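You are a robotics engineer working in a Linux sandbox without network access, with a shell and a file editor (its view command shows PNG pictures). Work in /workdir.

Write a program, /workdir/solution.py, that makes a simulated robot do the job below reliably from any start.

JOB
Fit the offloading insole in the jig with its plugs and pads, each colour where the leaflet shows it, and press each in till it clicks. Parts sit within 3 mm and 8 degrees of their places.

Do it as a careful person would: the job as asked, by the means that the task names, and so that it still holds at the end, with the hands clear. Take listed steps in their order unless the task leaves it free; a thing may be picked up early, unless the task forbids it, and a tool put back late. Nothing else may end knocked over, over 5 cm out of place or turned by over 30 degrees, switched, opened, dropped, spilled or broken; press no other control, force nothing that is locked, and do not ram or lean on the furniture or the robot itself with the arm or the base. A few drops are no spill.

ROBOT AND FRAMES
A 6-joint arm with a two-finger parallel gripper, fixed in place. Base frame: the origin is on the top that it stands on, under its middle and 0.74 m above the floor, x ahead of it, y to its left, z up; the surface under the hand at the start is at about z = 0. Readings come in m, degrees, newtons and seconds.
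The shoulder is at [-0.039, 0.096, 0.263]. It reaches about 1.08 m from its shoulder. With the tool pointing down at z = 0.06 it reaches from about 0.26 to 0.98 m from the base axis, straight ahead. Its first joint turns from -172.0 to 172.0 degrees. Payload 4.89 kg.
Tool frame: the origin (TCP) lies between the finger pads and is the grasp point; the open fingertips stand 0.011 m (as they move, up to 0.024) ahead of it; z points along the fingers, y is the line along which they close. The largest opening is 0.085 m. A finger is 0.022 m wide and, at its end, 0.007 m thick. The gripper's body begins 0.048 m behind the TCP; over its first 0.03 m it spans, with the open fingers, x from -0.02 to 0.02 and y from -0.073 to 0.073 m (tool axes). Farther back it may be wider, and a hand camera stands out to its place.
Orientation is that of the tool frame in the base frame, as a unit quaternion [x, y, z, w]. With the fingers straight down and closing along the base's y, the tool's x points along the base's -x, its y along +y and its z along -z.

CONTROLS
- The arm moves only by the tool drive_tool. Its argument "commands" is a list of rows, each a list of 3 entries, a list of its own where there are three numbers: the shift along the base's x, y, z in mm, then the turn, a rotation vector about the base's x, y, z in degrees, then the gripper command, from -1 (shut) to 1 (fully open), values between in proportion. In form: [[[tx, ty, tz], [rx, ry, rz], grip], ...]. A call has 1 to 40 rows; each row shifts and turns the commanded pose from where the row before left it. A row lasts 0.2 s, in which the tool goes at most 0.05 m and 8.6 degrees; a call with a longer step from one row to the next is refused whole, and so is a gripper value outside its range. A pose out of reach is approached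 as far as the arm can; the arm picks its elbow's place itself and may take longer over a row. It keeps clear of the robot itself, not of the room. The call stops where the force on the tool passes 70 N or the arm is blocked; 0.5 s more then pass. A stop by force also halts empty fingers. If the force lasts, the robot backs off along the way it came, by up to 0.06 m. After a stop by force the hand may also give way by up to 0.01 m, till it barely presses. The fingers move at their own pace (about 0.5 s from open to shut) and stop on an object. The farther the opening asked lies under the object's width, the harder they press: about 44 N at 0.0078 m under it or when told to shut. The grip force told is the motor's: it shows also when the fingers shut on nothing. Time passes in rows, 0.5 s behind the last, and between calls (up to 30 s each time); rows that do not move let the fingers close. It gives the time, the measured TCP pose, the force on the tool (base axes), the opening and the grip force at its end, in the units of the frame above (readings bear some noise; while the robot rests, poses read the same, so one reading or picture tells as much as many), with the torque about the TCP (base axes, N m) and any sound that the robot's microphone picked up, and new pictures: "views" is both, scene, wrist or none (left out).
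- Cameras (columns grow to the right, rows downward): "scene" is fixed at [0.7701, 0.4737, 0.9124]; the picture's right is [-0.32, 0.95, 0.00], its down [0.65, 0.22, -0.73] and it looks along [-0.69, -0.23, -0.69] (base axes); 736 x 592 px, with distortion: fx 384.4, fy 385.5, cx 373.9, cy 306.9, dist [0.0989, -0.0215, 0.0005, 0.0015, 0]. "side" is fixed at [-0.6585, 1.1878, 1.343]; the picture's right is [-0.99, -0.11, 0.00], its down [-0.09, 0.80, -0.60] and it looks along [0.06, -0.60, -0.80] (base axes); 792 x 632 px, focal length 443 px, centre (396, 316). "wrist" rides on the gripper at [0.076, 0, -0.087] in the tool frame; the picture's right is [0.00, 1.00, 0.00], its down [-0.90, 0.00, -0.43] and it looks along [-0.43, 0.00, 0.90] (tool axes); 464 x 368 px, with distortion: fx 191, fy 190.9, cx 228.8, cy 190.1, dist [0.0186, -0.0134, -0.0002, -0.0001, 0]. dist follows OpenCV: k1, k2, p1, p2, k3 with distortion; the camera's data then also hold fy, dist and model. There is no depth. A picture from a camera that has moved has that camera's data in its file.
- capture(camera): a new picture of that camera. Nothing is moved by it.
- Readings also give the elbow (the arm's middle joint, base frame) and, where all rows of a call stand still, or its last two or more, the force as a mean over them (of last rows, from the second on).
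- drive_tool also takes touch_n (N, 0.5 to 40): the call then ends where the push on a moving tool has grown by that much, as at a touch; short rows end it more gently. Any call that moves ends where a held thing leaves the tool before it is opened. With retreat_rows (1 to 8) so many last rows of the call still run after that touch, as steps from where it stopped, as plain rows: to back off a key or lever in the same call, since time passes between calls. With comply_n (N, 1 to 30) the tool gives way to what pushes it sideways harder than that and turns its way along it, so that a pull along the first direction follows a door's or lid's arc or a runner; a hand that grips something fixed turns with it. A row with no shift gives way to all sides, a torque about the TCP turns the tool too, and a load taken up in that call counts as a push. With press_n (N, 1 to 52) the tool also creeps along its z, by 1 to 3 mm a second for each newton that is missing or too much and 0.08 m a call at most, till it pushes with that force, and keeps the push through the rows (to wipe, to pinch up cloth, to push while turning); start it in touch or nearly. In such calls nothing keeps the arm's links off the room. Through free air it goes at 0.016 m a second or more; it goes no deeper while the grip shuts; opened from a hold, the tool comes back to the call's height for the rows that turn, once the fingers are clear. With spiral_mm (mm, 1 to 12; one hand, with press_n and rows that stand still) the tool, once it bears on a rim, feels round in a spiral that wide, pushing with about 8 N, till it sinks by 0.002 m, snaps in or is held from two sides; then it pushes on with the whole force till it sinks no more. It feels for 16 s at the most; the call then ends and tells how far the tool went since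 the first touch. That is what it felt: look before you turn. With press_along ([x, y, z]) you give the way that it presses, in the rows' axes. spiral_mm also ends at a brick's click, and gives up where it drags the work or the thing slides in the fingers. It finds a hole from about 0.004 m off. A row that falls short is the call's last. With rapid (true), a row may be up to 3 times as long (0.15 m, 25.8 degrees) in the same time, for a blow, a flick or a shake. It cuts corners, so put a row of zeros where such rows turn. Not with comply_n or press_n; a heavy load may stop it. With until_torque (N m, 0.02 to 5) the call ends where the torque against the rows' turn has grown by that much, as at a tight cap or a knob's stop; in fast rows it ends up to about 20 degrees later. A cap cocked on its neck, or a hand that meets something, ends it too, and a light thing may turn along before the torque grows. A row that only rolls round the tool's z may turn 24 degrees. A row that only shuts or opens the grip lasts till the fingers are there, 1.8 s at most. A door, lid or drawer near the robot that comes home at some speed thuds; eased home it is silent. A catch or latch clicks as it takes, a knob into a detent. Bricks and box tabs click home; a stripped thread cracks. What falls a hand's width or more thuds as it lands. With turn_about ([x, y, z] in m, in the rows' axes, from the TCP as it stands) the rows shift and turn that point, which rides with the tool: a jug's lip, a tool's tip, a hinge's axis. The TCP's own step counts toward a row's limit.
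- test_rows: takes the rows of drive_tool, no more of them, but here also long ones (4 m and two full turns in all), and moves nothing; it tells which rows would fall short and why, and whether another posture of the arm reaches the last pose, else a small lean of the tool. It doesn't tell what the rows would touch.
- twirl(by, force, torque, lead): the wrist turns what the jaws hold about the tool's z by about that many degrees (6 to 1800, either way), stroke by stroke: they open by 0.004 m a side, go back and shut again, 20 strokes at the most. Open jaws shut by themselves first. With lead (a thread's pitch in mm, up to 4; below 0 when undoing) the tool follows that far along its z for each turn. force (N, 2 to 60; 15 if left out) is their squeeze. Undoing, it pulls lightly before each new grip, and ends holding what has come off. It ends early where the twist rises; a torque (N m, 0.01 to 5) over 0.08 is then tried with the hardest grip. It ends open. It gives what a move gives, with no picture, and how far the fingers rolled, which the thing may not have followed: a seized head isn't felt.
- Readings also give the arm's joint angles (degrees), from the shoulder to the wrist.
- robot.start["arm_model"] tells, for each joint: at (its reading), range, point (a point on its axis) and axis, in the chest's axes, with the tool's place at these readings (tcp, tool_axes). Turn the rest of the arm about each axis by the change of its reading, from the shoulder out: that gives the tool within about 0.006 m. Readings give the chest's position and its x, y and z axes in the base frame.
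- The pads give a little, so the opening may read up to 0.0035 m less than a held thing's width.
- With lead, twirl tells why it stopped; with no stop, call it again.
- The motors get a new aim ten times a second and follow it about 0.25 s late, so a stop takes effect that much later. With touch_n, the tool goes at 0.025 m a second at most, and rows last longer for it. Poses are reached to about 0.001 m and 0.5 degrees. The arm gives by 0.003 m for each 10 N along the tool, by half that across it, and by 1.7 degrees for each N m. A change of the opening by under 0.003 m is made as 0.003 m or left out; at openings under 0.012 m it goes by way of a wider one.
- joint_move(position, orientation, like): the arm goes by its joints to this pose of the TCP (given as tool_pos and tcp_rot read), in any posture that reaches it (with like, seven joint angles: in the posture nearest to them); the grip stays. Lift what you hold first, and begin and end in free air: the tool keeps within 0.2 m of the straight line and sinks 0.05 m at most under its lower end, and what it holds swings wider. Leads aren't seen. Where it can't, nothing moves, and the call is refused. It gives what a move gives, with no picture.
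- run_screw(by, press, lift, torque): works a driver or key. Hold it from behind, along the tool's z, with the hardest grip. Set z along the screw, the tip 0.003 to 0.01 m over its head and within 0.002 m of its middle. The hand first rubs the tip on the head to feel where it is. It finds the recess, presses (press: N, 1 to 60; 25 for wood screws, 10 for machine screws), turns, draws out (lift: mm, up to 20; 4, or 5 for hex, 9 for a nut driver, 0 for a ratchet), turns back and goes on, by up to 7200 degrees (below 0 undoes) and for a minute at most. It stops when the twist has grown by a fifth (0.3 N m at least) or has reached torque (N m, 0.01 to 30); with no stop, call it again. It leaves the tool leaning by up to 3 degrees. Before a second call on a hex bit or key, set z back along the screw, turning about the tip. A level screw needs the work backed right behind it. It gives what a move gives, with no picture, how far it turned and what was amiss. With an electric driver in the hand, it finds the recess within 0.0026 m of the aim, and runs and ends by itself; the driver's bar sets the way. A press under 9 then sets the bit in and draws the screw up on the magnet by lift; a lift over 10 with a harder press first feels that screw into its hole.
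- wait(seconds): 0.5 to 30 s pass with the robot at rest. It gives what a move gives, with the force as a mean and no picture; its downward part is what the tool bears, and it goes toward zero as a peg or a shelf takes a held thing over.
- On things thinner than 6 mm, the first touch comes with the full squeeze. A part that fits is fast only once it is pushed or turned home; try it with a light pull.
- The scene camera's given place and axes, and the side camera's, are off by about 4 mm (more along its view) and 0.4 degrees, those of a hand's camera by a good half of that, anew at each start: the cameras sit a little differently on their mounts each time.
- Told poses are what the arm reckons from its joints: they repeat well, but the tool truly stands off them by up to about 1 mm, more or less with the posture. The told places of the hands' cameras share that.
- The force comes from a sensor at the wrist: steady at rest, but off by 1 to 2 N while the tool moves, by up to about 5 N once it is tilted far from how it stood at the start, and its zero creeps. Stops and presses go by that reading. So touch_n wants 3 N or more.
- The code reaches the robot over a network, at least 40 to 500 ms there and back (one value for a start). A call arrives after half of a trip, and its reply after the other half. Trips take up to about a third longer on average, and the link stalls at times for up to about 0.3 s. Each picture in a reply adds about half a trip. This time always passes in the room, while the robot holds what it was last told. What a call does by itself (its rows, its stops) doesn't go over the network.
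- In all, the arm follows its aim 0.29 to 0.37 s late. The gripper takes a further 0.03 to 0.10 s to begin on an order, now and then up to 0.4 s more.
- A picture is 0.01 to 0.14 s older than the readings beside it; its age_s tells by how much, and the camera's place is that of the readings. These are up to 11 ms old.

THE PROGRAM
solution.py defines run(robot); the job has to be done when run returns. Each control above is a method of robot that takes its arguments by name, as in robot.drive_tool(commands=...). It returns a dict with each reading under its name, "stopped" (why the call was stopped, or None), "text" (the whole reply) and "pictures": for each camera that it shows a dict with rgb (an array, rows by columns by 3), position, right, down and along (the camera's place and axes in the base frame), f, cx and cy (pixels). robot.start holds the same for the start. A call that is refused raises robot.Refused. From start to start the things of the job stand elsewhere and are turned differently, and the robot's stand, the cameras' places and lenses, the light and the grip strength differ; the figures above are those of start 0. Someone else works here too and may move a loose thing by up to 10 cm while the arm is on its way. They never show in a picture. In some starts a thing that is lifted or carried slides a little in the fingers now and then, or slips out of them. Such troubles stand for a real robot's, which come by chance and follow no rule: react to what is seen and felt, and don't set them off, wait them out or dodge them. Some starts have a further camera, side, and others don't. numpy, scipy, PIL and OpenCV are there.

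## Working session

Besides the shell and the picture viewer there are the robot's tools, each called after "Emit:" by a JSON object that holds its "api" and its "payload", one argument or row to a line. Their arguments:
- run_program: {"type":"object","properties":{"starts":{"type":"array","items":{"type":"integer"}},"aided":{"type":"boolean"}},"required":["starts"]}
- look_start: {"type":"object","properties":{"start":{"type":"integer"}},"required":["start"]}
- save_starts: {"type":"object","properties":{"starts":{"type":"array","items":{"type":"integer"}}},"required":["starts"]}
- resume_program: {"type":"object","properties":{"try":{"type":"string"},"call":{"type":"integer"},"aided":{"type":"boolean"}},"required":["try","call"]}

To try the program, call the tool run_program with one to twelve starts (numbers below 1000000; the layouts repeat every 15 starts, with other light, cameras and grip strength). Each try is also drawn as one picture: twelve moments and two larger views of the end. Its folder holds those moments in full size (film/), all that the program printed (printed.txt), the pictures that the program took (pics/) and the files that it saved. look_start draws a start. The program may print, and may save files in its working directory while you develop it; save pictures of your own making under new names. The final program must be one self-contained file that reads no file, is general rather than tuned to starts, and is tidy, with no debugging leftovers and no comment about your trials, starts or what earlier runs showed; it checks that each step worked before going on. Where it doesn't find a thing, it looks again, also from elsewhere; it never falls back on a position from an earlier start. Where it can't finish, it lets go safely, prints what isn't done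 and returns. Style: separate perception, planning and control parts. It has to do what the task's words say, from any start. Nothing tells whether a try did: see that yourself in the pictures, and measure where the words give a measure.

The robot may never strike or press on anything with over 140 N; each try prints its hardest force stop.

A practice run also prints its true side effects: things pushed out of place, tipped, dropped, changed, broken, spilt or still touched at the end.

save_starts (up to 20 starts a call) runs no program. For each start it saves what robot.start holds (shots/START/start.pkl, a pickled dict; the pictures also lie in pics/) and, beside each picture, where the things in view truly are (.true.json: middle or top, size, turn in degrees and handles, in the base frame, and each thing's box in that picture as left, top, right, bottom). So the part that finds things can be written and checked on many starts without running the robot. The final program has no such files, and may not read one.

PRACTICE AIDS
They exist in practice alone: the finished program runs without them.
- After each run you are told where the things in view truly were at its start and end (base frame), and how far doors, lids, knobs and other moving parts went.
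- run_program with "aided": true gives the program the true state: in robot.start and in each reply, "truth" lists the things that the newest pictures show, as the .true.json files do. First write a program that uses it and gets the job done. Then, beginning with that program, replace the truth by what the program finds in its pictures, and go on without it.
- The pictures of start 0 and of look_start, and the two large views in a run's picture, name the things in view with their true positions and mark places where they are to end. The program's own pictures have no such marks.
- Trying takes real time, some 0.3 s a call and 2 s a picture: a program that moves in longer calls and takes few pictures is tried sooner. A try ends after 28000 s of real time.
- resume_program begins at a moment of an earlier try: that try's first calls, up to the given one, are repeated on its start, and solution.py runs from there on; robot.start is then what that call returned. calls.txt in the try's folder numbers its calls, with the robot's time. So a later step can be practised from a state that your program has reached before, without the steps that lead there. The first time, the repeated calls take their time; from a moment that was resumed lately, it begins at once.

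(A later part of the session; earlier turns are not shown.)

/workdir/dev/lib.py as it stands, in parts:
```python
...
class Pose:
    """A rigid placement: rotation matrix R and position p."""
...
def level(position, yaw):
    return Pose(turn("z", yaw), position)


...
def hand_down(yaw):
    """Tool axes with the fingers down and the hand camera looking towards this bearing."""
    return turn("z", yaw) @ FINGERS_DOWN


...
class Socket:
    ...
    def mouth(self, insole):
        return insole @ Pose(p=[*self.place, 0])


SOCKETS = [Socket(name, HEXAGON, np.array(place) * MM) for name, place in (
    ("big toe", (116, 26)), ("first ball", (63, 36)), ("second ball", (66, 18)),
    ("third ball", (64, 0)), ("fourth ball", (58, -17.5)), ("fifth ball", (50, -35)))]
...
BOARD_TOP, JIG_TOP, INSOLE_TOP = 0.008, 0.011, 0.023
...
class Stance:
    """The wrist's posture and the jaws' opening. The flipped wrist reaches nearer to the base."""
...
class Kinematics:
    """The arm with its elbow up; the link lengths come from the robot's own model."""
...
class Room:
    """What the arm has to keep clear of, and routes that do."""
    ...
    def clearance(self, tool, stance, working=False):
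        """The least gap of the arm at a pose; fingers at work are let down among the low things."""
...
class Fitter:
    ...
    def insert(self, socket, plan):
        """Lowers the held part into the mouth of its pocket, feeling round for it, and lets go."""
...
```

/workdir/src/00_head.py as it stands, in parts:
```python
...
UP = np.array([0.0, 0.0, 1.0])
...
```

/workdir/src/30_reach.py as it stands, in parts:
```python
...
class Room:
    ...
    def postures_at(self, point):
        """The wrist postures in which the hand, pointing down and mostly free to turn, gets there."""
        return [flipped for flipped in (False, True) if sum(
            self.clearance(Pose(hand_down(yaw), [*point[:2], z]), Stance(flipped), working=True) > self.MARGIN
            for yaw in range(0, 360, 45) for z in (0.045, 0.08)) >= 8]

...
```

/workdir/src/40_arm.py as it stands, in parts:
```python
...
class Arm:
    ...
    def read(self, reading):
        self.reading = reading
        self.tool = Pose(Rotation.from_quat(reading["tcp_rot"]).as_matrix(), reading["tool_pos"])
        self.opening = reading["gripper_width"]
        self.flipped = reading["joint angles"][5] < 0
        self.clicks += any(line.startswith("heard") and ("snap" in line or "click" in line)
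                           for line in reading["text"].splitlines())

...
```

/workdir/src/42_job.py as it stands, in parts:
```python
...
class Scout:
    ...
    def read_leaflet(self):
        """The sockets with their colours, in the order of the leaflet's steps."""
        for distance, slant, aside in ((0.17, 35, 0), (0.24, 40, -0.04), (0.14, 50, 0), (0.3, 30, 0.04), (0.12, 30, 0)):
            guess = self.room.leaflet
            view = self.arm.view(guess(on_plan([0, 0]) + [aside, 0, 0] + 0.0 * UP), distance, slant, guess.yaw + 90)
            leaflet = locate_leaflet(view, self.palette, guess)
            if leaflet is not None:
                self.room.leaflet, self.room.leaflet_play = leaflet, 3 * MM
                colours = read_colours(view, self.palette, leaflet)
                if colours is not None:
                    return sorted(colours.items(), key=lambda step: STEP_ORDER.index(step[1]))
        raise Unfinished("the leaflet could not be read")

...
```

```bash
cd /workdir && cat src/28_parts.py dev/debug.py dev/build.sh
```

```text
# ======================================================================================
# Perception: loose parts
# ======================================================================================

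LYING_HEIGHT = 0.013


@dataclass(eq=False)
class Sighting:
    """A patch that may be a loose part; doubt grows as its size departs from the part's."""
    colour: str
    position: np.ndarray
    doubt: float = 0.0
    blob: Blob = None


def well_seen(view, points):
    """Whether points appear clear of the hand, near enough and steeply enough to tell a part."""
    sight = points - view.camera.p
    distance = np.linalg.norm(sight, axis=-1)
    return view.look_up(points, view.rgb)[1] & (distance < 0.5) & (-sight[..., 2] > 0.6 * distance)


def sight_parts(view, palette, hidden):
    sightings = []
    for colour, shape in SHAPE_OF.items():
        for blob in find_blobs(view, palette, colour, hidden):
            position = view.on_plane([blob.pixel], LYING_HEIGHT)[0]
            sight = position - view.camera.p
            facing = unit(sight) @ view.camera.R[:, 2]
            size = blob.area * (sight @ sight) * facing ** 3 / view.focal.prod() / shape.area
            span = np.linalg.norm(view.on_plane(blob.hull, LYING_HEIGHT) - position, axis=1).max()
            if 0.25 < size < 2.4 and span < 1.5 * shape.radius + 5 * MM and well_seen(view, position[None])[0]:
                sightings.append(Sighting(colour, position, abs(np.log(size)), blob))
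    return sightings


def triangulate(blobs):
    """The point nearest to the lines of sight of some blobs."""
    weight, pull = 1e-3 * np.outer(UP, UP), 1e-3 * LYING_HEIGHT * UP
    for blob in blobs:
        ray = blob.view.rays([blob.pixel])[0]
        across = np.eye(3) - np.outer(ray, ray)
        weight, pull = weight + across, pull + across @ blob.view.camera.p
    return np.linalg.solve(weight, pull)


def resting_ways(shape):
    """Rough attitudes, each with its turn about the vertical left open: upright first."""
    bearings = np.arange(0, 360 / shape.symmetry, 30 if shape.flat_top else 90)
    tilts = (35, 90) if shape.flat_top else (30, 90, 155)
    ways = [np.eye(3)] + [turn("x", tilt) @ turn("z", b) for tilt in tilts for b in bearings]
    if shape.flat_top:
        return ways
    axis = np.linalg.eigh(np.cov(shape.outline.T))[1][:, 1]
    return [way @ turn("z", -np.degrees(np.arctan2(axis[1], axis[0]))) for way in ways + [turn("x", 180)]]


def fit_part(shape, outlines):
    """The pose that explains a part's outlines best, however it lies."""
    middle = triangulate([outline.blob for outline in outlines])
    free = belief([30, 30, 30, 60, 60, 60])

    def posed(R):
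        return Pose(R, middle - R @ (shape.centroid + [0, 0, shape.height / 2]))

    def roughness(pose):
        return sum(np.abs(outline.errors(shape, pose)[0] * outline.sigma).mean() for outline in outlines)

    fits = []
    for way in resting_ways(shape):
        start = min((posed(turn("z", yaw) @ way) for yaw in range(0, 360, 20)), key=roughness)
        fits.append(fit_shape(shape, outlines, start, free, 8))
    fits.sort(key=lambda fit: fit.misfit)
    best = min((fit_shape(shape, outlines, fit.pose, free, 20) for fit in fits[:4]), key=lambda fit: fit.misfit)
    if shape.flat_top and best.pose.tilt > 90:
        best.pose = shape.overturned(best.pose)
    if best.pose.tilt < 0.6 * np.degrees(np.arcsin(BOARD_TOP / 2 / shape.radius)):
        return settle(shape, outlines, best.pose)
    return best


def settle(shape, outlines, pose):
    """Refits a part that lies flat, drawn towards the height of the nearest surface."""
    floor = min((0, BOARD_TOP, JIG_TOP, INSOLE_TOP), key=lambda z: abs(z - pose.p[2]))
    fit = fit_shape(shape, outlines, level([*pose.p[:2], floor], pose.yaw), belief([30, 30, 30, 0.01, 0.01, 60]))
    fit.pose = level(fit.pose.p + UP * np.clip(floor - fit.pose.p[2], -MM, MM) / 2, fit.pose.yaw)
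    return fit


def right_way_up(shape, pose, outline):
    """Evidence (above 0: for) that a flat-topped part has its ends as in the pose and not swapped.

    The underside's chamfer is twice as wide as the top's bevel, which shows in the shading
    across each edge that faces the camera.
    """
    view = outline.view
    pose = fit_shape(shape, [outline], pose, belief([1, 1, 1, 1, 1, 2])).pose
    steps = np.arange(-2.5, 12, 0.5)
    profiles = []
    for (a, b), (z, end) in itertools.product(zip(shape.outline, np.roll(shape.outline, -1, axis=0)),
                                              ((shape.WALL_TOP, 1), (shape.LEAD_IN, -1))):
        rim = at_height(np.linspace(a, b, 12)[2:-2], z)
        outward = np.r_[unit([b[1] - a[1], a[0] - b[0]]), 0]
        if unit(view.camera.p - pose(rim[4])) @ pose.R @ unit(outward + end * UP) < 0.45:
            continue
        pixels = view.project(pose(rim))
        along = unit(pixels[-1] - pixels[0])
        across = (view.project(pose(rim + (end * UP - outward) * MM)) - pixels).mean(axis=0)
        across -= (across @ along) * along
        widths = np.linalg.norm(across) / MM * np.array([shape.BEVEL, shape.LEAD_IN])[::end]
        if widths.max() > 2.5:
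            at = steps[steps < widths.max() + 3]
            profile = view.sample(pixels[:, None] + at[:, None] * unit(across)).mean(axis=0)
            profiles.append((at, profile, widths))
    if not profiles:
        return 0.0
    errors = np.array([[[band_error(at, profile, width, blur) for width in widths]
                        for at, profile, widths in profiles] for blur in (0.6, 0.8, 1.05, 1.35)])
    kept, swapped = errors.sum(axis=1).min(axis=0) + 10 * len(profiles)
    return float(np.log(swapped / kept))


def band_error(at, profile, width, blur):
    """What is left of a profile after fitting a blurred band of this width between two surfaces."""
    errors = []
    for shift in (-0.4, -0.2, 0, 0.2, 0.4):
        edges = [0.5 + 0.5 * np.tanh(0.85 * (at - shift - place) / blur) for place in (0, width)]
        terms = np.stack([np.ones_like(at), at, *edges], axis=1)
        errors.append(np.square(profile - terms @ np.linalg.lstsq(terms, profile, rcond=None)[0]).sum())
    return min(errors)


def fit_held(view, shape, expected, insole):
    """A held part's pose from its outline, leaving out the fingers and the edges behind it."""
    hidden = view.hand_mask(1)
    for polygon in [INSOLE_EDGE] + [socket.rim for socket in SOCKETS]:
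        cv2.polylines(hidden, [np.int32(np.round(view.project(insole(at_height(polygon, 0)))))], True, 1, 4)
    fit, seen = Fit(expected, 9.0, np.zeros((6, 6))), 0
    for _ in range(3):
        hull = cv2.convexHull(np.float32(view.project(fit.pose(shape.points))))[:, 0]
        outline = Outline(Blob(view, "", hull.mean(axis=0), 0.0, hull), hidden)
        seen = len(outline.points)
        if seen < 6:
            break
        fit = fit_shape(shape, [outline], fit.pose, belief([1.5, 0.6, 0.2, 0.3, 1, 2], view.tool.R), 8, expected)
    return fit, seen


class Terrain:
    """The heights round a part: table, boards, the jig and other parts, but not the part itself."""

    REACH, CELL, CLUTTER = 0.09, 1 * MM, 0.04

    def __init__(self, target, others, palette, insole, centre):
        view = target.blob.view
        self.low = centre[:2] - self.REACH
        grid = raster(self.low, centre[:2] + self.REACH, self.CELL, BOARD_TOP)
        labels, known = view.look_up(grid, palette.label(view))
        bare = labels == palette.index("table")
        known &= bare | (labels == palette.index("wood"))
        known &= view.look_up(grid, view.fill([view.on_plane(target.blob.hull, LYING_HEIGHT)], 2))[0] == 0
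        known = ndimage.binary_erosion(known & bare) | ndimage.binary_erosion(known & ~bare)
        nearest = ndimage.distance_transform_edt(~known, return_distances=False, return_indices=True)
        heights = np.float32(np.where(bare[tuple(nearest)], 0, BOARD_TOP))
        paint(heights, insole(at_height(JIG, 0)), self.low, self.CELL, JIG_TOP)
        paint(heights, insole(at_height(INSOLE_EDGE * [1.06, 1.15], 0)), self.low, self.CELL, INSOLE_TOP)
        for blob in (other.blob for other in others if other.blob):
            paint(heights, blob.view.on_plane(blob.hull, LYING_HEIGHT), self.low, self.CELL, self.CLUTTER)
        self.heights = cv2.dilate(heights, cv2.getStructuringElement(cv2.MORPH_ELLIPSE, (5, 5)))

    def under(self, points):
        cells = np.clip(np.round((points[..., :2] - self.low) / self.CELL).astype(int), 0, min(self.heights.shape) - 1)
        return self.heights[cells[..., 1], cells[..., 0]]


@dataclass
class Part:
    """A loose part as measured from close by."""
    colour: str
    shape: Shape
    pose: Pose
    terrain: Terrain
    way_up_known: bool

    @property
    def position(self):
        return self.pose(self.shape.centre)

    @property
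    def upright(self):
        return self.way_up_known and self.pose.tilt < 1


def free_spots(view, palette, insole):
    """Points with bare table or bare board all round them, where a part can be put down."""
    disc = raster([-0.05, -0.05], [0.051, 0.051], 0.01)
    disc = disc[np.linalg.norm(disc, axis=-1) < 0.052]
    places = [(x, 0.14, 0, "table") for x in (-0.1, -0.05, 0, 0.05, 0.1)]
    places += [(side * x, y, BOARD_TOP, "wood") for side in (-1, 1) for x in (0.25, 0.31, 0.37)
               for y in (-0.04, 0.01, 0.06, 0.11)]
    spots = []
    for x, y, z, surface in places:
        spot = insole([x, y, z - INSOLE_TOP])
        labels, in_sight = view.look_up(spot + disc, palette.label(view))
        if in_sight.all() and np.mean(labels == palette.index(surface)) > 0.85:
            spots.append(spot)
    return spots


def find_heaps(view, palette, insole):
    """Posts (x, y, radius, height) that cover the cloth lying behind the boards."""
    cell = 0.01
    grid = insole(raster([-0.7, 0.2], [0.7, 0.5], cell, 0.01))
    cloth = view.look_up(grid, palette.mask(view, "blue"))[0] & well_seen(view, grid)
    cloth = ndimage.binary_opening(ndimage.binary_closing(cloth, np.ones((3, 3))), np.ones((4, 4)))
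    heights = np.minimum(0.02 + 1.5 * cell * ndimage.distance_transform_edt(cloth), 0.11)
    posts = np.dstack([grid[..., :2], np.full(cloth.shape, cell), heights])
    return posts[::2, ::2][cloth[::2, ::2]]


# ---- development tracing -----------------------------------------------------------
import pickle as _pickle, time as _time, traceback as _tb, sys as _sys
np.set_printoptions(precision=2, suppress=True, linewidth=200)
_LOG = []; _A = []
def _say(*a): print(f"[{_A[0].reading['time']:6.1f} #{len(_LOG):3d}]", *a)
def _wrap(owner, name, after):
    f = owner[name] if isinstance(owner, dict) else getattr(owner, name)
    def g(*a, **k):
        r = f(*a, **k); after(r, *a, **k); return r
    if isinstance(owner, dict): owner[name] = g
    else: setattr(owner, name, g)
G = globals()
_init = Arm.__init__
def _i(self, robot): _A.append(self); _init(self, robot)
Arm.__init__ = _i
_look = Arm.look
def _l(self):
    r = self.robot.capture(camera="wrist"); pic = r["pictures"]["wrist"]; v = self.hand_view(pic)
    _LOG.append(dict(tag=_sys._getframe(2 if _sys._getframe(1).f_code.co_name == 'view' else 1).f_code.co_name, pic=pic, p=v.tool.p, R=v.tool.R, w=v.opening, cam=(v.camera.R, v.camera.p), q=self.reading['joint angles'], truth=r.get('truth')))
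    return v
Arm.look = _l
_META = {}
def _cal(r, *a): _say('calibrate', (_A[0].mount @ r[0]).step_from(_A[0].mount), r[1].p / MM, round(r[1].yaw, 2)); _META['insole'] = (r[1].R, r[1].p)
_wrap(G, 'calibrate', _cal)
_wrap(G, 'insole_colour', lambda r, *a: (_say('white', r), _META.update(white=r)))
_wrap(G, 'search_insole', lambda r, *a: _say('search', round(r[0], 2), r[1].p, round(r[1].yaw)))
_wrap(G, 'locate_leaflet', lambda r, *a: _say('leaflet', r and (r.p / MM, round(r.yaw, 1))))
_wrap(G, 'read_colours', lambda r, *a: _say('colours', r and list(r.values())[:6]))
_wrap(Scout, 'survey_boards', lambda r, s: _say('sightings', ' '.join(f"{x.colour}({x.position[0]:.3f},{x.position[1]:.3f})d{x.doubt:.1f}" for x in s.sightings), 'spots', len(s.spots), 'heaps', len(s.room.heaps)))
_wrap(G, 'fit_part', lambda r, sh, o: _say('fit', o[0].blob.colour, r.pose(sh.centre) / MM, 'yaw %.1f tilt %.1f misfit %.2f low %.1f' % (r.pose.yaw, r.pose.tilt, r.misfit, r.pose(sh.points)[:, 2].min() / MM)))
_wrap(G, 'right_way_up', lambda r, sh, p, o: _say('  way up %.2f at %.3f' % (r, np.linalg.norm(o.view.camera.p - p(sh.centre)))))
def _d(t): return f"{t.p/MM} lean {angle_between(t.R[:,2],-UP):.0f} dip {np.degrees(np.arcsin(-t.R[2,0])):.0f} head {Pose(t.R@FINGERS_DOWN).yaw:.0f}"
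_wrap(G, 'plan_fitting', lambda r, *a: r or _say('  no direct plan'))
_wrap(G, 'plan_moving', lambda r, part, *a: _say('  move', r and f"{_d(r.pick)} -> {_d(r.drop)} w {r.width/MM:.1f} open {r.stance.opening/MM:.1f} flipped {r.stance.flipped} hold {r.hold(part.shape.centre)/MM} result tilt {(r.drop@r.hold).tilt:.0f}"))
_wrap(G, 'fit_held', lambda r, v, sh, e, i: _say('  held', (v.tool.inv() @ r[0].pose).step_from(v.tool.inv() @ e), 'misfit %.2f seen %d' % (r[0].misfit, r[1]), 'insole', i.step_from(_A[0].room.insole)[[0, 1, 2, 5]]))
_wrap(Arm, 'feel', lambda r, s, *a, **k: (r or _sys._getframe(2).f_code.co_name == 'insert') and _say('  feel in', _sys._getframe(2).f_code.co_name, 'short %.1f' % (r / MM), s.reading['force']))
_wrap(Arm, 'grip', lambda r, s, w: _sys._getframe(2).f_code.co_name == 'take' and _say('  grip asked %.1f reads %.1f force %.0f' % (w / MM, s.opening / MM, s.reading['finger_force'])))
def _rd(r, s, reading):
    h = [l for l in reading['text'].splitlines() if l.startswith('heard')]
    st = reading['stopped']
    if h: _say('  ', h, reading['force'], 'z %.1f' % (reading['tool_pos'][2] / MM))
    if st and 'as much as was asked' not in st: _say('  STOP', st, reading['tool_pos'], reading['joint angles'])
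_wrap(Arm, 'read', _rd)
_sp = Arm.set_posture
def _s(self, f):
    if f != self.flipped: _say('flip to', f)
    _sp(self, f)
Arm.set_posture = _s
_run = run
def run(robot):
    t = _time.process_time()
    try: _run(robot)
    except Exception: print(_tb.format_exc())
    _say('end; cpu %.0f' % (_time.process_time() - t))
    for l in _LOG: l['meta'] = _META
    _pickle.dump(_LOG, open('log.pkl', 'wb'))
#!/bin/bash
# build.sh [final]
cd /workdir
cat src/*.py > dev/lib.py
if [ "$1" = final ]; then cp dev/lib.py solution.py; else cat dev/lib.py dev/debug.py $2 > solution.py; fi
python -m py_compile solution.py
```

```bash
cd /workdir && dev/build.sh && cat > dev/t_post.py <<'E'
import sys,pickle; sys.path.insert(0,'dev')
from lib import *
st=pickle.load(open('shots/0/start.pkl','rb'))
room=Room(Kinematics(st))
ins=level([.222,.23,.023],-90); room.insole=ins; room.leaflet=ins@Pose(p=[.01,.21,-INSOLE_TOP])
for s in SOCKETS:
    p=s.mouth(ins).p
    print(s.name, np.round(p,3), [[ [round(room.clearance(Pose(hand_down(y),[*p[:2],z]),Stance(f),working=True)*1000) for y in range(0,360,45)] for z in (.045,.08)] for f in (False,True)])
E
python dev/t_post.py
```

```text
big toe [0.248 0.114 0.023] [[[-46, -46, -46, -46, -46, -46, -46, -46], [-36, -36, -36, -36, -36, -36, -36, -36]], [[-3, 29, 24, 29, 29, 29, 24, 29], [-3, 42, 28, 42, 42, 42, 28, 42]]]
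first ball [0.258 0.167 0.023] [[[-4, -4, -4, -4, -4, -4, -4, -4], [-1, -1, -1, -1, -1, -1, -1, -1]], [[2, 29, 29, 29, 29, 29, 29, 29], [2, 56, 50, 52, 56, 56, 50, 52]]]
second ball [0.24  0.164 0.023] [[[-17, -17, -17, -17, -17, -17, -17, -17], [-10, -10, -10, -10, -10, -10, -10, -10]], [[2, 27, 29, 29, 29, 29, 29, 29], [2, 50, 35, 35, 50, 50, 35, 35]]]
third ball [0.222 0.166 0.023] [[[-31, -31, -31, -31, -31, -31, -31, -31], [-23, -23, -23, -23, -23, -23, -23, -23]], [[5, 20, 20, 13, 29, 29, 20, 13], [5, 46, 26, 18, 46, 46, 26, 18]]]
fourth ball [0.205 0.172 0.023] [[[-40, -40, -40, -40, -40, -40, -40, -40], [-31, -31, -31, -31, -31, -31, -31, -31]], [[11, 18, 20, -1, 27, 29, 20, -1], [11, 44, 28, 5, 35, 44, 28, 5]]]
fifth ball [0.187 0.18  0.023] [[[-45, -45, -45, -45, -45, -45, -45, -45], [-36, -36, -36, -36, -36, -36, -36, -36]], [[11, 18, 28, -4, 11, 29, 28, -4], [18, 39, 35, 3, 18, 42, 35, 3]]]
heel [0.222 0.338 0.023] [[[29, 29, 29, 29, 29, -13, 29, 29], [35, 35, 35, 35, 35, -13, 35, 35]], [[29, -13, 29, 29, 29, 29, 29, 29], [51, -13, 51, 51, 51, 51, 51, 51]]]
side wedge [0.198 0.265 0.023] [[[9, 9, 9, 9, 9, 2, 9, 9], [11, 11, 11, 11, 11, 2, 11, 11]], [[29, 2, 29, 29, 29, 29, 29, 29], [56, 2, 63, 63, 63, 63, 63, 63]]]
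arch [0.235 0.264 0.023] [[[14, 14, 14, 14, 14, 11, 14, 14], [17, 17, 17, 17, 17, 11, 17, 17]], [[29, 11, 29, 29, 29, 29, 29, 29], [47, 11, 60, 60, 60, 60, 60, 60]]]
toe bar [0.212 0.139 0.023] [[[-64, -64, -64, -64, -64, -64, -64, -64], [-51, -51, -51, -51, -51, -51, -51, -51]], [[-13, 18, -6, 3, 29, 28, -6, 3], [-13, 32, 2, 9, 35, 35, 2, 9]]]
forefoot dome [0.221 0.207 0.023] [[[-3, -3, -3, -3, -3, -3, -3, -3], [0, 0, 0, 0, 0, 0, 0, 0]], [[27, 24, 29, 29, 29, 29, 29, 29], [27, 31, 57, 38, 57, 57, 57, 38]]]
```

```bash
cd /workdir && python - <<'E'
import re
p='src/30_reach.py'; s=open(p).read()
s=s.replace("for yaw in range(0, 360, 45) for z in (0.045, 0.08)) >= 8]","for yaw in range(0, 360, 30) for z in (0.045, 0.08)) >= 6]")
s=s.replace("pointing down and mostly free to turn, gets there","pointing down and with some room to turn, gets there")
open(p,'w').write(s)
p='src/42_job.py'; s=open(p).read()
s=s.replace(" + 0.0 * UP","")
open(p,'w').write(s)
p='src/32_grasp.py'; s=open(p).read()
s=s.replace("list_","heel")
s=s.replace("lean, heel, dip","lean, cant, dip").replace("or heel > 38","or cant > 38").replace("+ heel / 15","+ cant / 15")
open(p,'w').write(s)
E
grep -n "cant\|heel" src/32_grasp.py; dev/build.sh
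```

```text
119:        lean, cant, dip = angle_between(axes[:, 2], -UP), *np.degrees(np.arcsin([abs(axes[2, 1]), -axes[2, 0]]))
120:        if lean > 62 or cant > 38 or dip > 35:
131:                    cost += (max(0, 7 - held) * 0.8 + max(0, 2 - bites[k] / MM) * 0.6 + lean / 40 + cant / 15
```

Emit:
{"api": "run_program", "payload": {
  "starts": [4]
}}

```text
start 4: the program ran to its end; ended at 1110 s after 585 calls; force stops 0; side effects: none; picture: runs/007_start4/film.png
truly, at the start (base frame, m): heel plug middle [0.871, -0.283, 0.013], turned 150.0 degrees; arch pad middle [0.835, -0.409, 0.015], turned -19.0 degrees; side wedge middle [0.184, -0.39, 0.014], turned 119.0 degrees; forefoot dome middle [0.284, -0.346, 0.015], turned -6.0 degrees; toe bar middle [0.934, -0.169, 0.014], turned -28.0 degrees; soft plug middle [0.063, -0.263, 0.013], turned 180.0 degrees; medium plug middle [0.946, -0.372, 0.013], turned -18.0 degrees; firm plug middle [0.143, -0.265, 0.013], turned 49.0 degrees; firm plug middle [0.726, -0.208, 0.013], turned -160.0 degrees; medium plug middle [0.198, -0.185, 0.013], turned 160.0 degrees; soft plug middle [0.873, -0.232, 0.013], turned 113.0 degrees; insole leaflet middle [0.452, -0.542, 0.133], turned 179.0 degrees; offloading insole middle [0.48, -0.221, 0.017], turned -180.0 degrees; insole jig middle [0.48, -0.225, 0.01], turned -180.0 degrees; insole right board middle [0.158, -0.26, 0.004], turned -180.0 degrees
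truly, at the end (base frame, m): heel plug middle [0.588, -0.22, 0.019], turned 165.0 degrees; arch pad middle [0.513, -0.234, 0.023], turned -180.0 degrees; side wedge middle [0.516, -0.198, 0.021], turned -180.0 degrees; forefoot dome middle [0.284, -0.346, 0.015], turned -6.0 degrees; toe bar middle [0.389, -0.211, 0.022], turned -179.0 degrees; soft plug middle [0.365, -0.247, 0.019], turned 178.0 degrees; medium plug middle [0.43, -0.186, 0.019], turned -60.0 degrees; firm plug middle [0.416, -0.221, 0.019], turned 125.0 degrees; firm plug middle [0.422, -0.203, 0.019], turned -121.0 degrees; medium plug middle [0.415, -0.239, 0.019], turned -179.0 degrees; soft plug middle [0.418, -0.257, 0.019], turned 120.0 degrees; insole right board middle [0.158, -0.26, 0.004], turned -180.0 degrees; offloading insole middle [0.48, -0.22, 0.017], turned -180.0 degrees; insole jig middle [0.48, -0.225, 0.01], turned -180.0 degrees
feel in put_down short 1.3 [0.9, -0.5, 1.0]
[ 790.6 # 94] fit orange [ 792.19 -183.34   14.68] yaw -53.9 tilt 93.6 misfit 1.78 low 7.4
toe bar: what was seen doesn't match the orange part; trying again
[ 805.4 # 98] fit orange [ 791.93 -183.55   14.52] yaw -53.8 tilt 94.7 misfit 1.43 low 7.1
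[ 805.4 # 98]   move [ 792.33 -194.05   33.64] lean 45 dip -45 head -85 -> [ 729.37 -169.1    33.69] lean 20 dip 20 head -85 w 41.3 open 51.3 flipped False hold [-6.   -0.35 20.98] result tilt 30
[ 822.8 # 98]   grip asked 37.3 reads 41.2 force 19
[ 842.9 #102] fit orange [ 729.48 -177.22   13.45] yaw -53.6 tilt 0.0 misfit 1.38 low 7.9
[ 850.6 #102]   grip asked 11.0 reads 14.4 force 15
[ 856.6 #103]   held [-0.07 -0.29 -0.06 -0.01 -0.89  1.28] misfit 1.17 seen 18 insole [ 0.48 -0.19  0.63 -0.17]
[ 859.5 #103]   feel in insert short 1.8 [1.6, 1.7, 0.8]
[ 861.9 #103]   feel in insert short 1.4 [1.2, 1.8, 0.9]
[ 867.6 #103]   feel in press short 8.6 [1.3, 1.3, 0.7]
toe bar: the part lies askew on its pocket; trying again
[ 879.5 #107] fit orange [ 389.47 -210.77   23.96] yaw 179.3 tilt 13.0 misfit 1.52 low 14.3
[ 879.5 #107]   move [ 387.22 -212.98   49.23] lean 4 dip 3 head 56 -> [ 381.32 -358.63   30.82] lean 10 dip -10 head 56 w 15.0 open 20.0 flipped False hold [-1.91  0.73 25.38] result tilt 0
[ 888.7 #107]   STOP stopped in row 1: the held thing left the tool; the commanded pose is now the measured one [0.3873, -0.213, 0.0511] [-55.5, 19.2, 0.0, 143.9, 164.7, 86.4, -111.3]
[ 888.7 #107]   grip asked 11.0 reads 10.4 force 0
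[ 889.8 #107]   grip asked 20.0 reads 19.6 force 0
toe bar: the orange part wasn't gripped; trying again
[ 906.7 #111] fit orange [ 388.86 -210.61   21.42] yaw -179.4 tilt 12.2 misfit 2.20 low 14.5
toe bar: what was seen doesn't match the orange part; trying again
[ 916.2 #115] fit orange [ 389.37 -211.05   20.28] yaw -179.7 tilt 0.0 misfit 2.68 low 14.8
toe bar: what was seen doesn't match the orange part; trying again
[ 926.7 #119] fit orange [ 389.48 -210.93   20.36] yaw -179.6 tilt 0.0 misfit 2.73 low 14.9
toe bar: what was seen doesn't match the orange part; trying again
toe bar: the orange part is out of sight; trying again
toe bar: the orange part isn't where it was; trying again
toe bar: the orange part is out of sight; trying again
toe bar: the orange part isn't where it was; trying again
toe bar: the orange part isn't where it was; trying again
Stopped: no orange part was found
Not done: toe bar, forefoot dome
[1109.9 #171] end; cpu 36
```

```bash
cd /workdir && cat runs/007_start4/printed.txt | cut -c1-260 | head -150
```

```text
[   0.0 #  0] search 0.73 [ 0.48 -0.22  0.02] 180
[   3.6 #  1] search 0.69 [ 0.48 -0.22  0.02] 180
[  23.0 #  5] calibrate [-3.93  1.59 -1.65  0.28 -0.08  0.01] [ 479.91 -220.72   22.96] 179.74
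[  23.0 #  5] white [215.46 205.61 189.87]
[  27.9 #  6] leaflet None
[  29.2 #  7] leaflet (array([ 454.58, -441.56,    0.  ]), np.float64(179.0))
[  29.2 #  7] colours ['red', 'red', 'yellow', 'blue', 'blue', 'yellow']
[  43.0 # 11] sightings purple(0.186,-0.393)d0.0 teal(0.286,-0.347)d0.1 red(0.064,-0.263)d0.0 yellow(0.199,-0.185)d0.1 blue(0.144,-0.265)d0.3 blue(0.726,-0.207)d0.2 red(0.873,-0.231)d0.0 yellow(0.946,-0.372)d0.3 yellow(0.624,-0.230)d2.5 pink(0.871,-0.283)d0.1 
[  59.5 # 15] fit red [  63.52 -262.75   13.64] yaw 120.7 tilt 0.0 misfit 1.18 low 8.1
[  59.5 # 15]   way up 1.06 at 0.095
[  59.5 # 15]   no direct plan
solution.py:1235: RuntimeWarning: invalid value encountered in arcsin
  lean, cant, dip = angle_between(axes[:, 2], -UP), *np.degrees(np.arcsin([abs(axes[2, 1]), -axes[2, 0]]))
[  59.5 # 15]   move [  65.88 -266.74   35.15] lean 20 dip 20 head 121 -> [ 232.27 -233.59   35.03] lean 20 dip 20 head 121 w 14.0 open 24.0 flipped False hold [ 3.   0.  21.8] result tilt 0
[  69.5 # 15]   grip asked 10.0 reads 14.0 force 17
[  77.2 # 15]   feel in put_down short 0.7 [-0.3, -0.1, 0.0]
[  79.8 # 15] flip to True
[ 109.6 # 19] fit red [ 229.98 -229.31   13.83] yaw -120.8 tilt 0.0 misfit 0.79 low 8.3
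[ 109.6 # 19]   way up 0.24 at 0.095
[ 115.6 # 20]   way up 0.15 at 0.127
[ 121.8 # 21]   way up 2.07 at 0.062
[ 132.9 # 21]   grip asked 10.0 reads 14.0 force 20
[ 136.1 # 22]   held [ 0.4  -0.14  0.   -0.   -0.04 -0.04] misfit 0.85 seen 11 insole [ 0.28 -0.18  0.4  -0.02]
[ 138.9 # 22]   feel in insert short 0.0 [2.5, 1.9, 0.9]
[ 145.1 # 22]   feel in press short 4.4 [-0.1, 1.0, 1.8]
[ 148.4 # 22]    ['heard: snap'] [-0.6, 0.9, 26.3] z 47.9
big toe: red part clicked in
[ 149.9 # 22] flip to False
[ 170.4 # 26] fit red [ 872.2  -231.51   13.44] yaw 173.4 tilt 0.0 misfit 1.04 low 7.9
[ 170.4 # 26]   way up 0.87 at 0.094
[ 183.7 # 26]   grip asked 10.0 reads 14.0 force 17
[ 188.8 # 27]   held [ 0.58 -0.28 -0.03 -0.01 -0.02  0.3 ] misfit 0.53 seen 22 insole [-0.26 -0.29  0.11 -0.33]
[ 191.6 # 27]   feel in insert short 1.7 [0.4, 1.3, -0.3]
[ 193.9 # 27]   feel in insert short 0.0 [-0.9, 0.3, 2.3]
[ 200.2 # 27]   feel in press short 4.3 [-0.1, 1.1, 0.1]
[ 203.6 # 27]    ['heard: snap'] [-3.1, 3.7, 25.8] z 48.1
first ball: red part clicked in
[ 216.6 # 31] fit yellow [ 198.13 -184.84   13.86] yaw 48.2 tilt 0.0 misfit 1.84 low 8.4
second ball: what was seen doesn't match the yellow part; trying again
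[ 246.4 # 35] fit yellow [ 198.15 -184.76   13.82] yaw -141.8 tilt 0.0 misfit 1.52 low 8.3
[ 246.4 # 35]   way up 0.02 at 0.075
[ 247.9 # 36]   way up 0.66 at 0.076
[ 247.9 # 36]   no direct plan
[ 247.9 # 36]   move [ 202.45 -186.48   35.33] lean 20 dip 20 head 158 -> [ 234.4  -181.32   35.03] lean 20 dip 20 head 158 w 14.0 open 24.0 flipped False hold [ 3.   0.  21.8] result tilt 0
[ 264.9 # 36]   grip asked 10.0 reads 14.0 force 17
[ 274.2 # 36] flip to True
[ 298.4 # 40] fit yellow [ 229.98 -180.07   13.73] yaw -142.5 tilt 0.0 misfit 1.44 low 8.2
[ 298.4 # 40]   way up -0.09 at 0.063
[ 303.0 # 41]   way up 1.82 at 0.125
[ 311.1 # 41]   grip asked 10.0 reads 14.0 force 20
[ 314.5 # 42]   held [ 1.02 -0.28 -0.03 -0.   -0.03 -0.09] misfit 0.44 seen 26 insole [ 0.06  0.14  0.03 -0.35]
[ 317.4 # 42]   feel in insert short 2.4 [0.2, 0.9, -0.4]
[ 319.8 # 42]   feel in insert short 0.0 [-0.3, 0.9, 0.0]
[ 326.2 # 42]   feel in press short 4.4 [0.0, 1.4, 0.7]
[ 329.5 # 42]    ['heard: snap'] [-0.6, 1.9, 25.2] z 48.0
second ball: yellow part clicked in
[ 331.0 # 42] flip to False
[ 361.6 # 46] fit yellow [ 945.9  -371.33   13.39] yaw 41.2 tilt 0.0 misfit 1.06 low 7.9
[ 361.6 # 46]   way up 0.95 at 0.094
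[ 361.6 # 46]   no direct plan
[ 361.6 # 46]   move [ 942.31 -370.11   34.86] lean 10 dip 10 head -19 -> [ 726.02 -280.68   35.07] lean 10 dip 10 head -19 w 14.0 open 24.0 flipped False hold [-0.   0.  21.8] result tilt 0
[ 370.7 # 46]   grip asked 10.0 reads 14.0 force 16
[ 378.1 # 46]   feel in put_down short 3.3 [1.0, 0.9, 0.9]
[ 392.0 # 50] fit yellow [ 730.13 -281.47   13.57] yaw 100.6 tilt 0.0 misfit 1.54 low 8.1
[ 392.0 # 50]   way up 0.33 at 0.063
[ 399.5 # 51]   way up 0.22 at 0.095
[ 404.1 # 52]   way up 1.18 at 0.094
[ 413.0 # 52]   grip asked 10.0 reads 14.0 force 20
[ 417.2 # 53]   held [ 0.05 -0.29 -0.01 -0.01 -0.04  0.04] misfit 0.57 seen 22 insole [-0.51  0.    0.3  -0.29]
[ 419.8 # 53]   feel in insert short 2.7 [0.3, 1.3, 0.1]
[ 422.1 # 53]   feel in insert short 1.8 [0.3, 1.0, 0.3]
[ 424.4 # 53]   feel in insert short 2.8 [0.9, 0.4, 0.9]
[ 426.8 # 53]   feel in insert short 2.3 [0.4, 1.3, 0.0]
[ 429.4 # 53]   feel in insert short 0.0 [0.5, 0.8, 0.6]
[ 435.8 # 53]   feel in press short 4.4 [0.8, 1.1, 1.3]
[ 438.0 # 53]    ['heard: snap'] [-1.4, 1.7, 18.1] z 48.0
fifth ball: yellow part clicked in
[ 439.5 # 53] flip to True
[ 468.9 # 57] fit blue [ 143.38 -264.38   13.55] yaw -132.0 tilt 0.0 misfit 1.08 low 8.1
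[ 468.9 # 57]   way up 0.77 at 0.076
[ 479.4 # 57]   grip asked 10.0 reads 14.0 force 17
[ 484.0 # 58]   held [ 0.44 -0.59  0.01 -0.01 -0.06 -0.49] misfit 0.58 seen 18 insole [-0.31  0.18  0.12 -0.23]
[ 487.0 # 58]   feel in insert short 1.5 [0.9, 1.4, 0.5]
[ 489.5 # 58]   feel in insert short 2.2 [0.2, 0.7, 0.5]
[ 491.8 # 58]   feel in insert short 2.1 [1.3, 0.9, 1.1]
[ 494.3 # 58]   feel in insert short 2.3 [1.1, 1.0, 0.6]
[ 496.7 # 58]   feel in insert short 0.0 [1.0, 0.8, 3.1]
[ 503.3 # 58]   feel in press short 4.5 [0.8, 0.7, 1.1]
[ 505.5 # 58]    ['heard: snap'] [0.8, 1.0, 17.2] z 48.0
third ball: blue part clicked in
[ 507.0 # 58] flip to False
[ 524.7 # 62] fit blue [ 725.29 -207.67   13.57] yaw -100.6 tilt 0.0 misfit 1.22 low 8.1
[ 524.7 # 62]   way up 1.79 at 0.063
[ 532.9 # 62]   grip asked 10.0 reads 14.0 force 17
[ 537.1 # 63]   held [ 0.33 -0.39  0.01  0.   -0.02 -0.67] misfit 0.08 seen 22 insole [-0.25 -0.06  0.34 -0.13]
[ 540.2 # 63]   feel in insert short 0.0 [1.2, 0.7, 0.9]
[ 546.2 # 63]   feel in press short 4.3 [1.0, 1.3, 1.2]
[ 549.5 # 63]    ['heard: snap'] [-2.2, 3.7, 26.6] z 48.0
fourth ball: blue part clicked in
[ 572.6 # 67] fit pink [ 871.15 -282.65   13.55] yaw 104.2 tilt 0.0 misfit 0.89 low 8.0
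[ 572.6 # 67]   way up 0.99 at 0.102
[ 579.8 # 67]   grip asked 31.7 reads 35.6 force 19
[ 584.0 # 68]   held [ 0.28 -0.15 -0.16 -0.02 -2.03  0.2 ] misfit 1.24 seen 60 insole [ 0.12  0.08  0.18 -0.16]
[ 586.9 # 68]   feel in insert short 1.1 [0.7, 1.6, 0.5]
[ 593.5 # 68]   feel in press short 4.3 [1.2, 0.8, 0.7]
[ 599.0 # 68]    ['heard: snap'] [-10.2, 7.8, 44.1] z 47.9
heel: pink part clicked in
[ 617.4 # 72] fit purple [ 185.   -388.13   13.65] yaw 118.8 tilt 0.0 misfit 0.81 low 8.1
[ 628.2 # 72]   grip asked 14.7 reads 18.0 force 20
[ 632.8 # 73]   held [-1.5   0.22 -0.   -0.01 -0.04  0.57] misfit 0.68 seen 20 insole [ 0.4   0.02  0.39 -0.23]
[ 635.5 # 73]   feel in insert short 2.4 [1.3, 0.9, 0.9]
[ 638.0 # 73]   feel in insert short 0.0 [0.9, 0.8, 1.2]
[ 644.5 # 73]   feel in press short 3.9 [0.6, 1.0, 1.6]
[ 646.7 # 73]    ['heard: snap'] [-3.0, 3.7, 16.8] z 50.0
side wedge: purple part clicked in
[ 664.9 # 77] fit green [ 833.07 -408.48   12.02] yaw -21.5 tilt 22.2 misfit 0.72 low 0.2
[ 664.9 # 77]   move [ 835.14 -411.38   29.35] lean 13 dip -12 head -96 -> [ 730.95 -328.02   30.8 ] lean 10 dip 10 head -96 w 55.6 open 65.6 flipped False hold [-0.98 -1.13 17.63] result tilt 0
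arch: there is no clear route; trying again
[ 686.2 # 81] fit green [ 833.1  -408.28   11.6 ] yaw -21.4 tilt 22.5 misfit 0.70 low -0.2
[ 686.2 # 81]   move [ 834.86 -414.23   29.07] lean 5 dip 2 head 84 -> [ 730.65 -330.69   32.06] lean 20 dip -20 head 84 w 55.6 open 65.6 flipped False hold [-5.07  1.13 17.8 ] result tilt 0
[ 696.1 # 81]   grip asked 51.6 reads 55.6 force 20
[ 713.7 # 85] fit green [ 729.64 -332.16   13.55] yaw -21.1 tilt 0.0 misfit 0.84 low 8.0
[ 721.7 # 85]   grip asked 19.6 reads 23.6 force 20
[ 728.5 # 86]   held [ 1.11 -0.27  0.04 -0.03  0.07  0.81] misfit 0.53 seen 44 insole [ 0.51  0.66  0.03 -0.4 ]
[ 731.3 # 86]   feel in insert short 2.6 [1.0, 1.5, 0.1]
[ 733.7 # 86]   feel in insert short 0.0 [1.0, 1.5, 0.2]
[ 740.7 # 86]   feel in press short 3.9 [1.3, 1.1, 1.0]
[ 745.1 # 86]    ['heard: snap'] [-4.9, 5.4, 34.7] z 54.0
arch: green part clicked in
[ 759.4 # 90] fit orange [ 933.04 -168.49   13.86] yaw -124.7 tilt 179.8 misfit 1.15 low 6.4
[ 759.4 # 90]   move [ 929.99 -162.88   33.03] lean 10 dip 10 head -59 -> [ 790.8  -197.99   29.51] lean 60 dip -60 head -89 w 41.3 open 51.3 flipped False hold [-3.   -0.35 19.98] result tilt 110
[ 768.8 # 90]   grip asked 37.3 reads 41.2 force 20
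[ 778.5 # 90]   feel in put_down short 1.3 [0.9, -0.5, 1.0]
[ 790.6 # 94] fit orange [ 792.19 -183.34   14.68] yaw -53.9 tilt 93.6 misfit 1.78 low 7.4
toe bar: what was seen doesn't match the orange part; trying again
[ 805.4 # 98] fit orange [ 791.93 -183.55   14.52] yaw -53.8 tilt 94.7 misfit 1.43 low 7.1
[ 805.4 # 98]   move [ 792.33 -194.05   33.64] lean 45 dip -45 head -85 -> [ 729.37 -169.1    33.69] lean 20 dip 20 head -85 w 41.3 open 51.3 flipped False hold [-6.   -0.35 20.98] result tilt 30
[ 822.8 # 98]   grip asked 37.3 reads 41.2 force 19
[ 842.9 #102] fit orange [ 729.48 -177.22   13.45] yaw -53.6 tilt 0.0 misfit 1.38 low 7.9
[ 850.6 #102]   grip asked 11.0 reads 14.4 force 15
[ 856.6 #103]   held [-0.07 -0.29 -0.06 -0.01 -0.89  1.28] misfit 1.17 seen 18 insole [ 0.48 -0.19  0.63 -0.17]
[ 859.5 #103]   feel in insert short 1.8 [1.6, 1.7, 0.8]
[ 861.9 #103]   feel in insert short 1.4 [1.2, 1.8, 0.9]
[ 867.6 #103]   feel in press short 8.6 [1.3, 1.3, 0.7]
toe bar: the part lies askew on its pocket; trying again
[ 879.5 #107] fit orange [ 389.47 -210.77   23.96] yaw 179.3 tilt 13.0 misfit 1.52 low 14.3
[ 879.5 #107]   move [ 387.22 -212.98   49.23] lean 4 dip 3 head 56 -> [ 381.32 -358.63   30.82] lean 10 dip -10 head 56 w 15.0 open 20.0 flipped False hold [-1.91  0.73 25.38] result tilt 0
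[ 888.7 #107]   STOP stopped in row 1: the held thing left the tool; the commanded pose is now the measured one [0.3873, -0.213, 0.0511] [-55.5, 19.2, 0.0, 143.9, 164.7, 86.4, -111.3]
[ 888.7 #107]   grip asked 11.0 reads 10.4 force 0
[ 889.8 #107]   grip asked 20.0 reads 19.6 force 0
```

View /workdir/runs/007_start4/film.png

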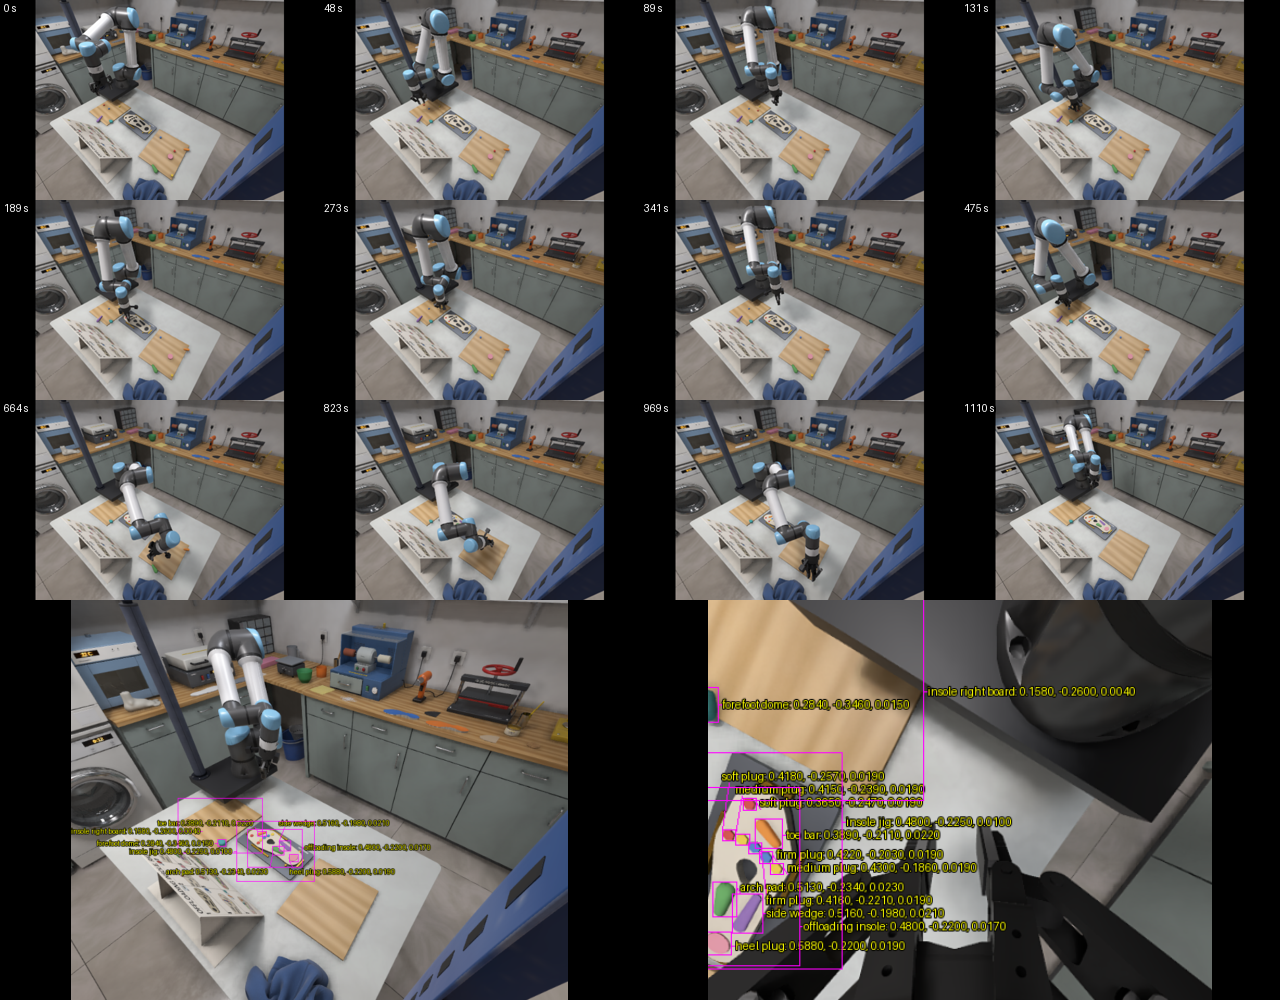

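```bash
cd /workdir && ls runs/007_start4; awk '$0 ~ /41[0-9]\.|42[0-9]\.|43[0-9]\./' runs/007_start4/calls.txt | cut -c1-220 | head -40; head -5 runs/007_start4/calls.txt
```

```text
calls.txt
film
film.png
log.pkl
pics
printed.txt
solution.py
188 411.3 s drive_tool
189 413.0 s drive_tool
190 414.5 s drive_tool
191 417.2 s drive_tool
192 417.3 s capture
193 418.5 s drive_tool
194 419.8 s drive_tool
195 420.7 s drive_tool
196 422.1 s drive_tool
197 423.1 s drive_tool
198 424.4 s drive_tool
199 425.3 s drive_tool
200 426.8 s drive_tool
201 427.7 s drive_tool
202 429.4 s drive_tool
203 430.5 s drive_tool
204 431.6 s drive_tool
205 432.9 s drive_tool
206 435.8 s drive_tool
207 436.9 s drive_tool
208 438.0 s drive_tool
209 439.5 s drive_tool
1 3.6 s drive_tool
2 3.7 s capture
3 7.7 s drive_tool
4 7.8 s capture
5 11.2 s drive_tool
```

```bash
cd /workdir && cat dev/show.py dev/zoom.py; python dev/show.py runs/007_start4 "[21,26,41,52,57,62,67,72,85,102,103,106]" 1 3 2>&1 | tail -3
```

```text
import pickle,sys,cv2,numpy as np
def show(log,idx,out,scale=2,cols=2,crop=None):
    ims=[]
    for i in idx:
        im=log[i]['pic']['rgb'][...,::-1]
        if crop: im=im[crop[1]:crop[3],crop[0]:crop[2]]
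        if log[i]['tag']=='leaf': im=im[::-1,::-1]
        im=cv2.resize(im,None,fx=scale,fy=scale,interpolation=cv2.INTER_CUBIC)
        cv2.putText(im,f"{i} {log[i]['tag']}",(3,14),0,0.5,(0,0,255),1)
        ims.append(im)
    while len(ims)%cols: ims.append(ims[0]*0)
    cv2.imwrite(out,np.vstack([np.hstack(ims[i:i+cols]) for i in range(0,len(ims),cols)]))
if __name__=='__main__':
    log=pickle.load(open(sys.argv[1]+'/log.pkl','rb'))
    show(log,eval(sys.argv[2]),'pics/v.png',*[eval(a) for a in sys.argv[3:]])
import pickle,sys,cv2,numpy as np
log=pickle.load(open(sys.argv[1]+'/log.pkl','rb'))
items=eval(sys.argv[2]); r=int(sys.argv[3]); sc=int(sys.argv[4]); cols=int(sys.argv[5]); gam=float(sys.argv[6]) if len(sys.argv)>6 else 1
ims=[]
for i,x,y in items:
    im=log[i]['pic']['rgb'][...,::-1]
    im=cv2.getRectSubPix(np.ascontiguousarray(im),(2*r+1,2*r+1),(x,y))
    im=(255*(im/255.)**gam).astype(np.uint8)
    im=cv2.resize(im,None,fx=sc,fy=sc,interpolation=cv2.INTER_CUBIC)
    cv2.putText(im,f"{i} {log[i]['tag']}",(3,14),0,0.5,(0,0,255),1); ims.append(im)
while len(ims)%cols: ims.append(ims[0]*0)
cv2.imwrite('pics/v.png',np.vstack([np.hstack(ims[i:i+cols]) for i in range(0,len(ims),cols)]))
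```

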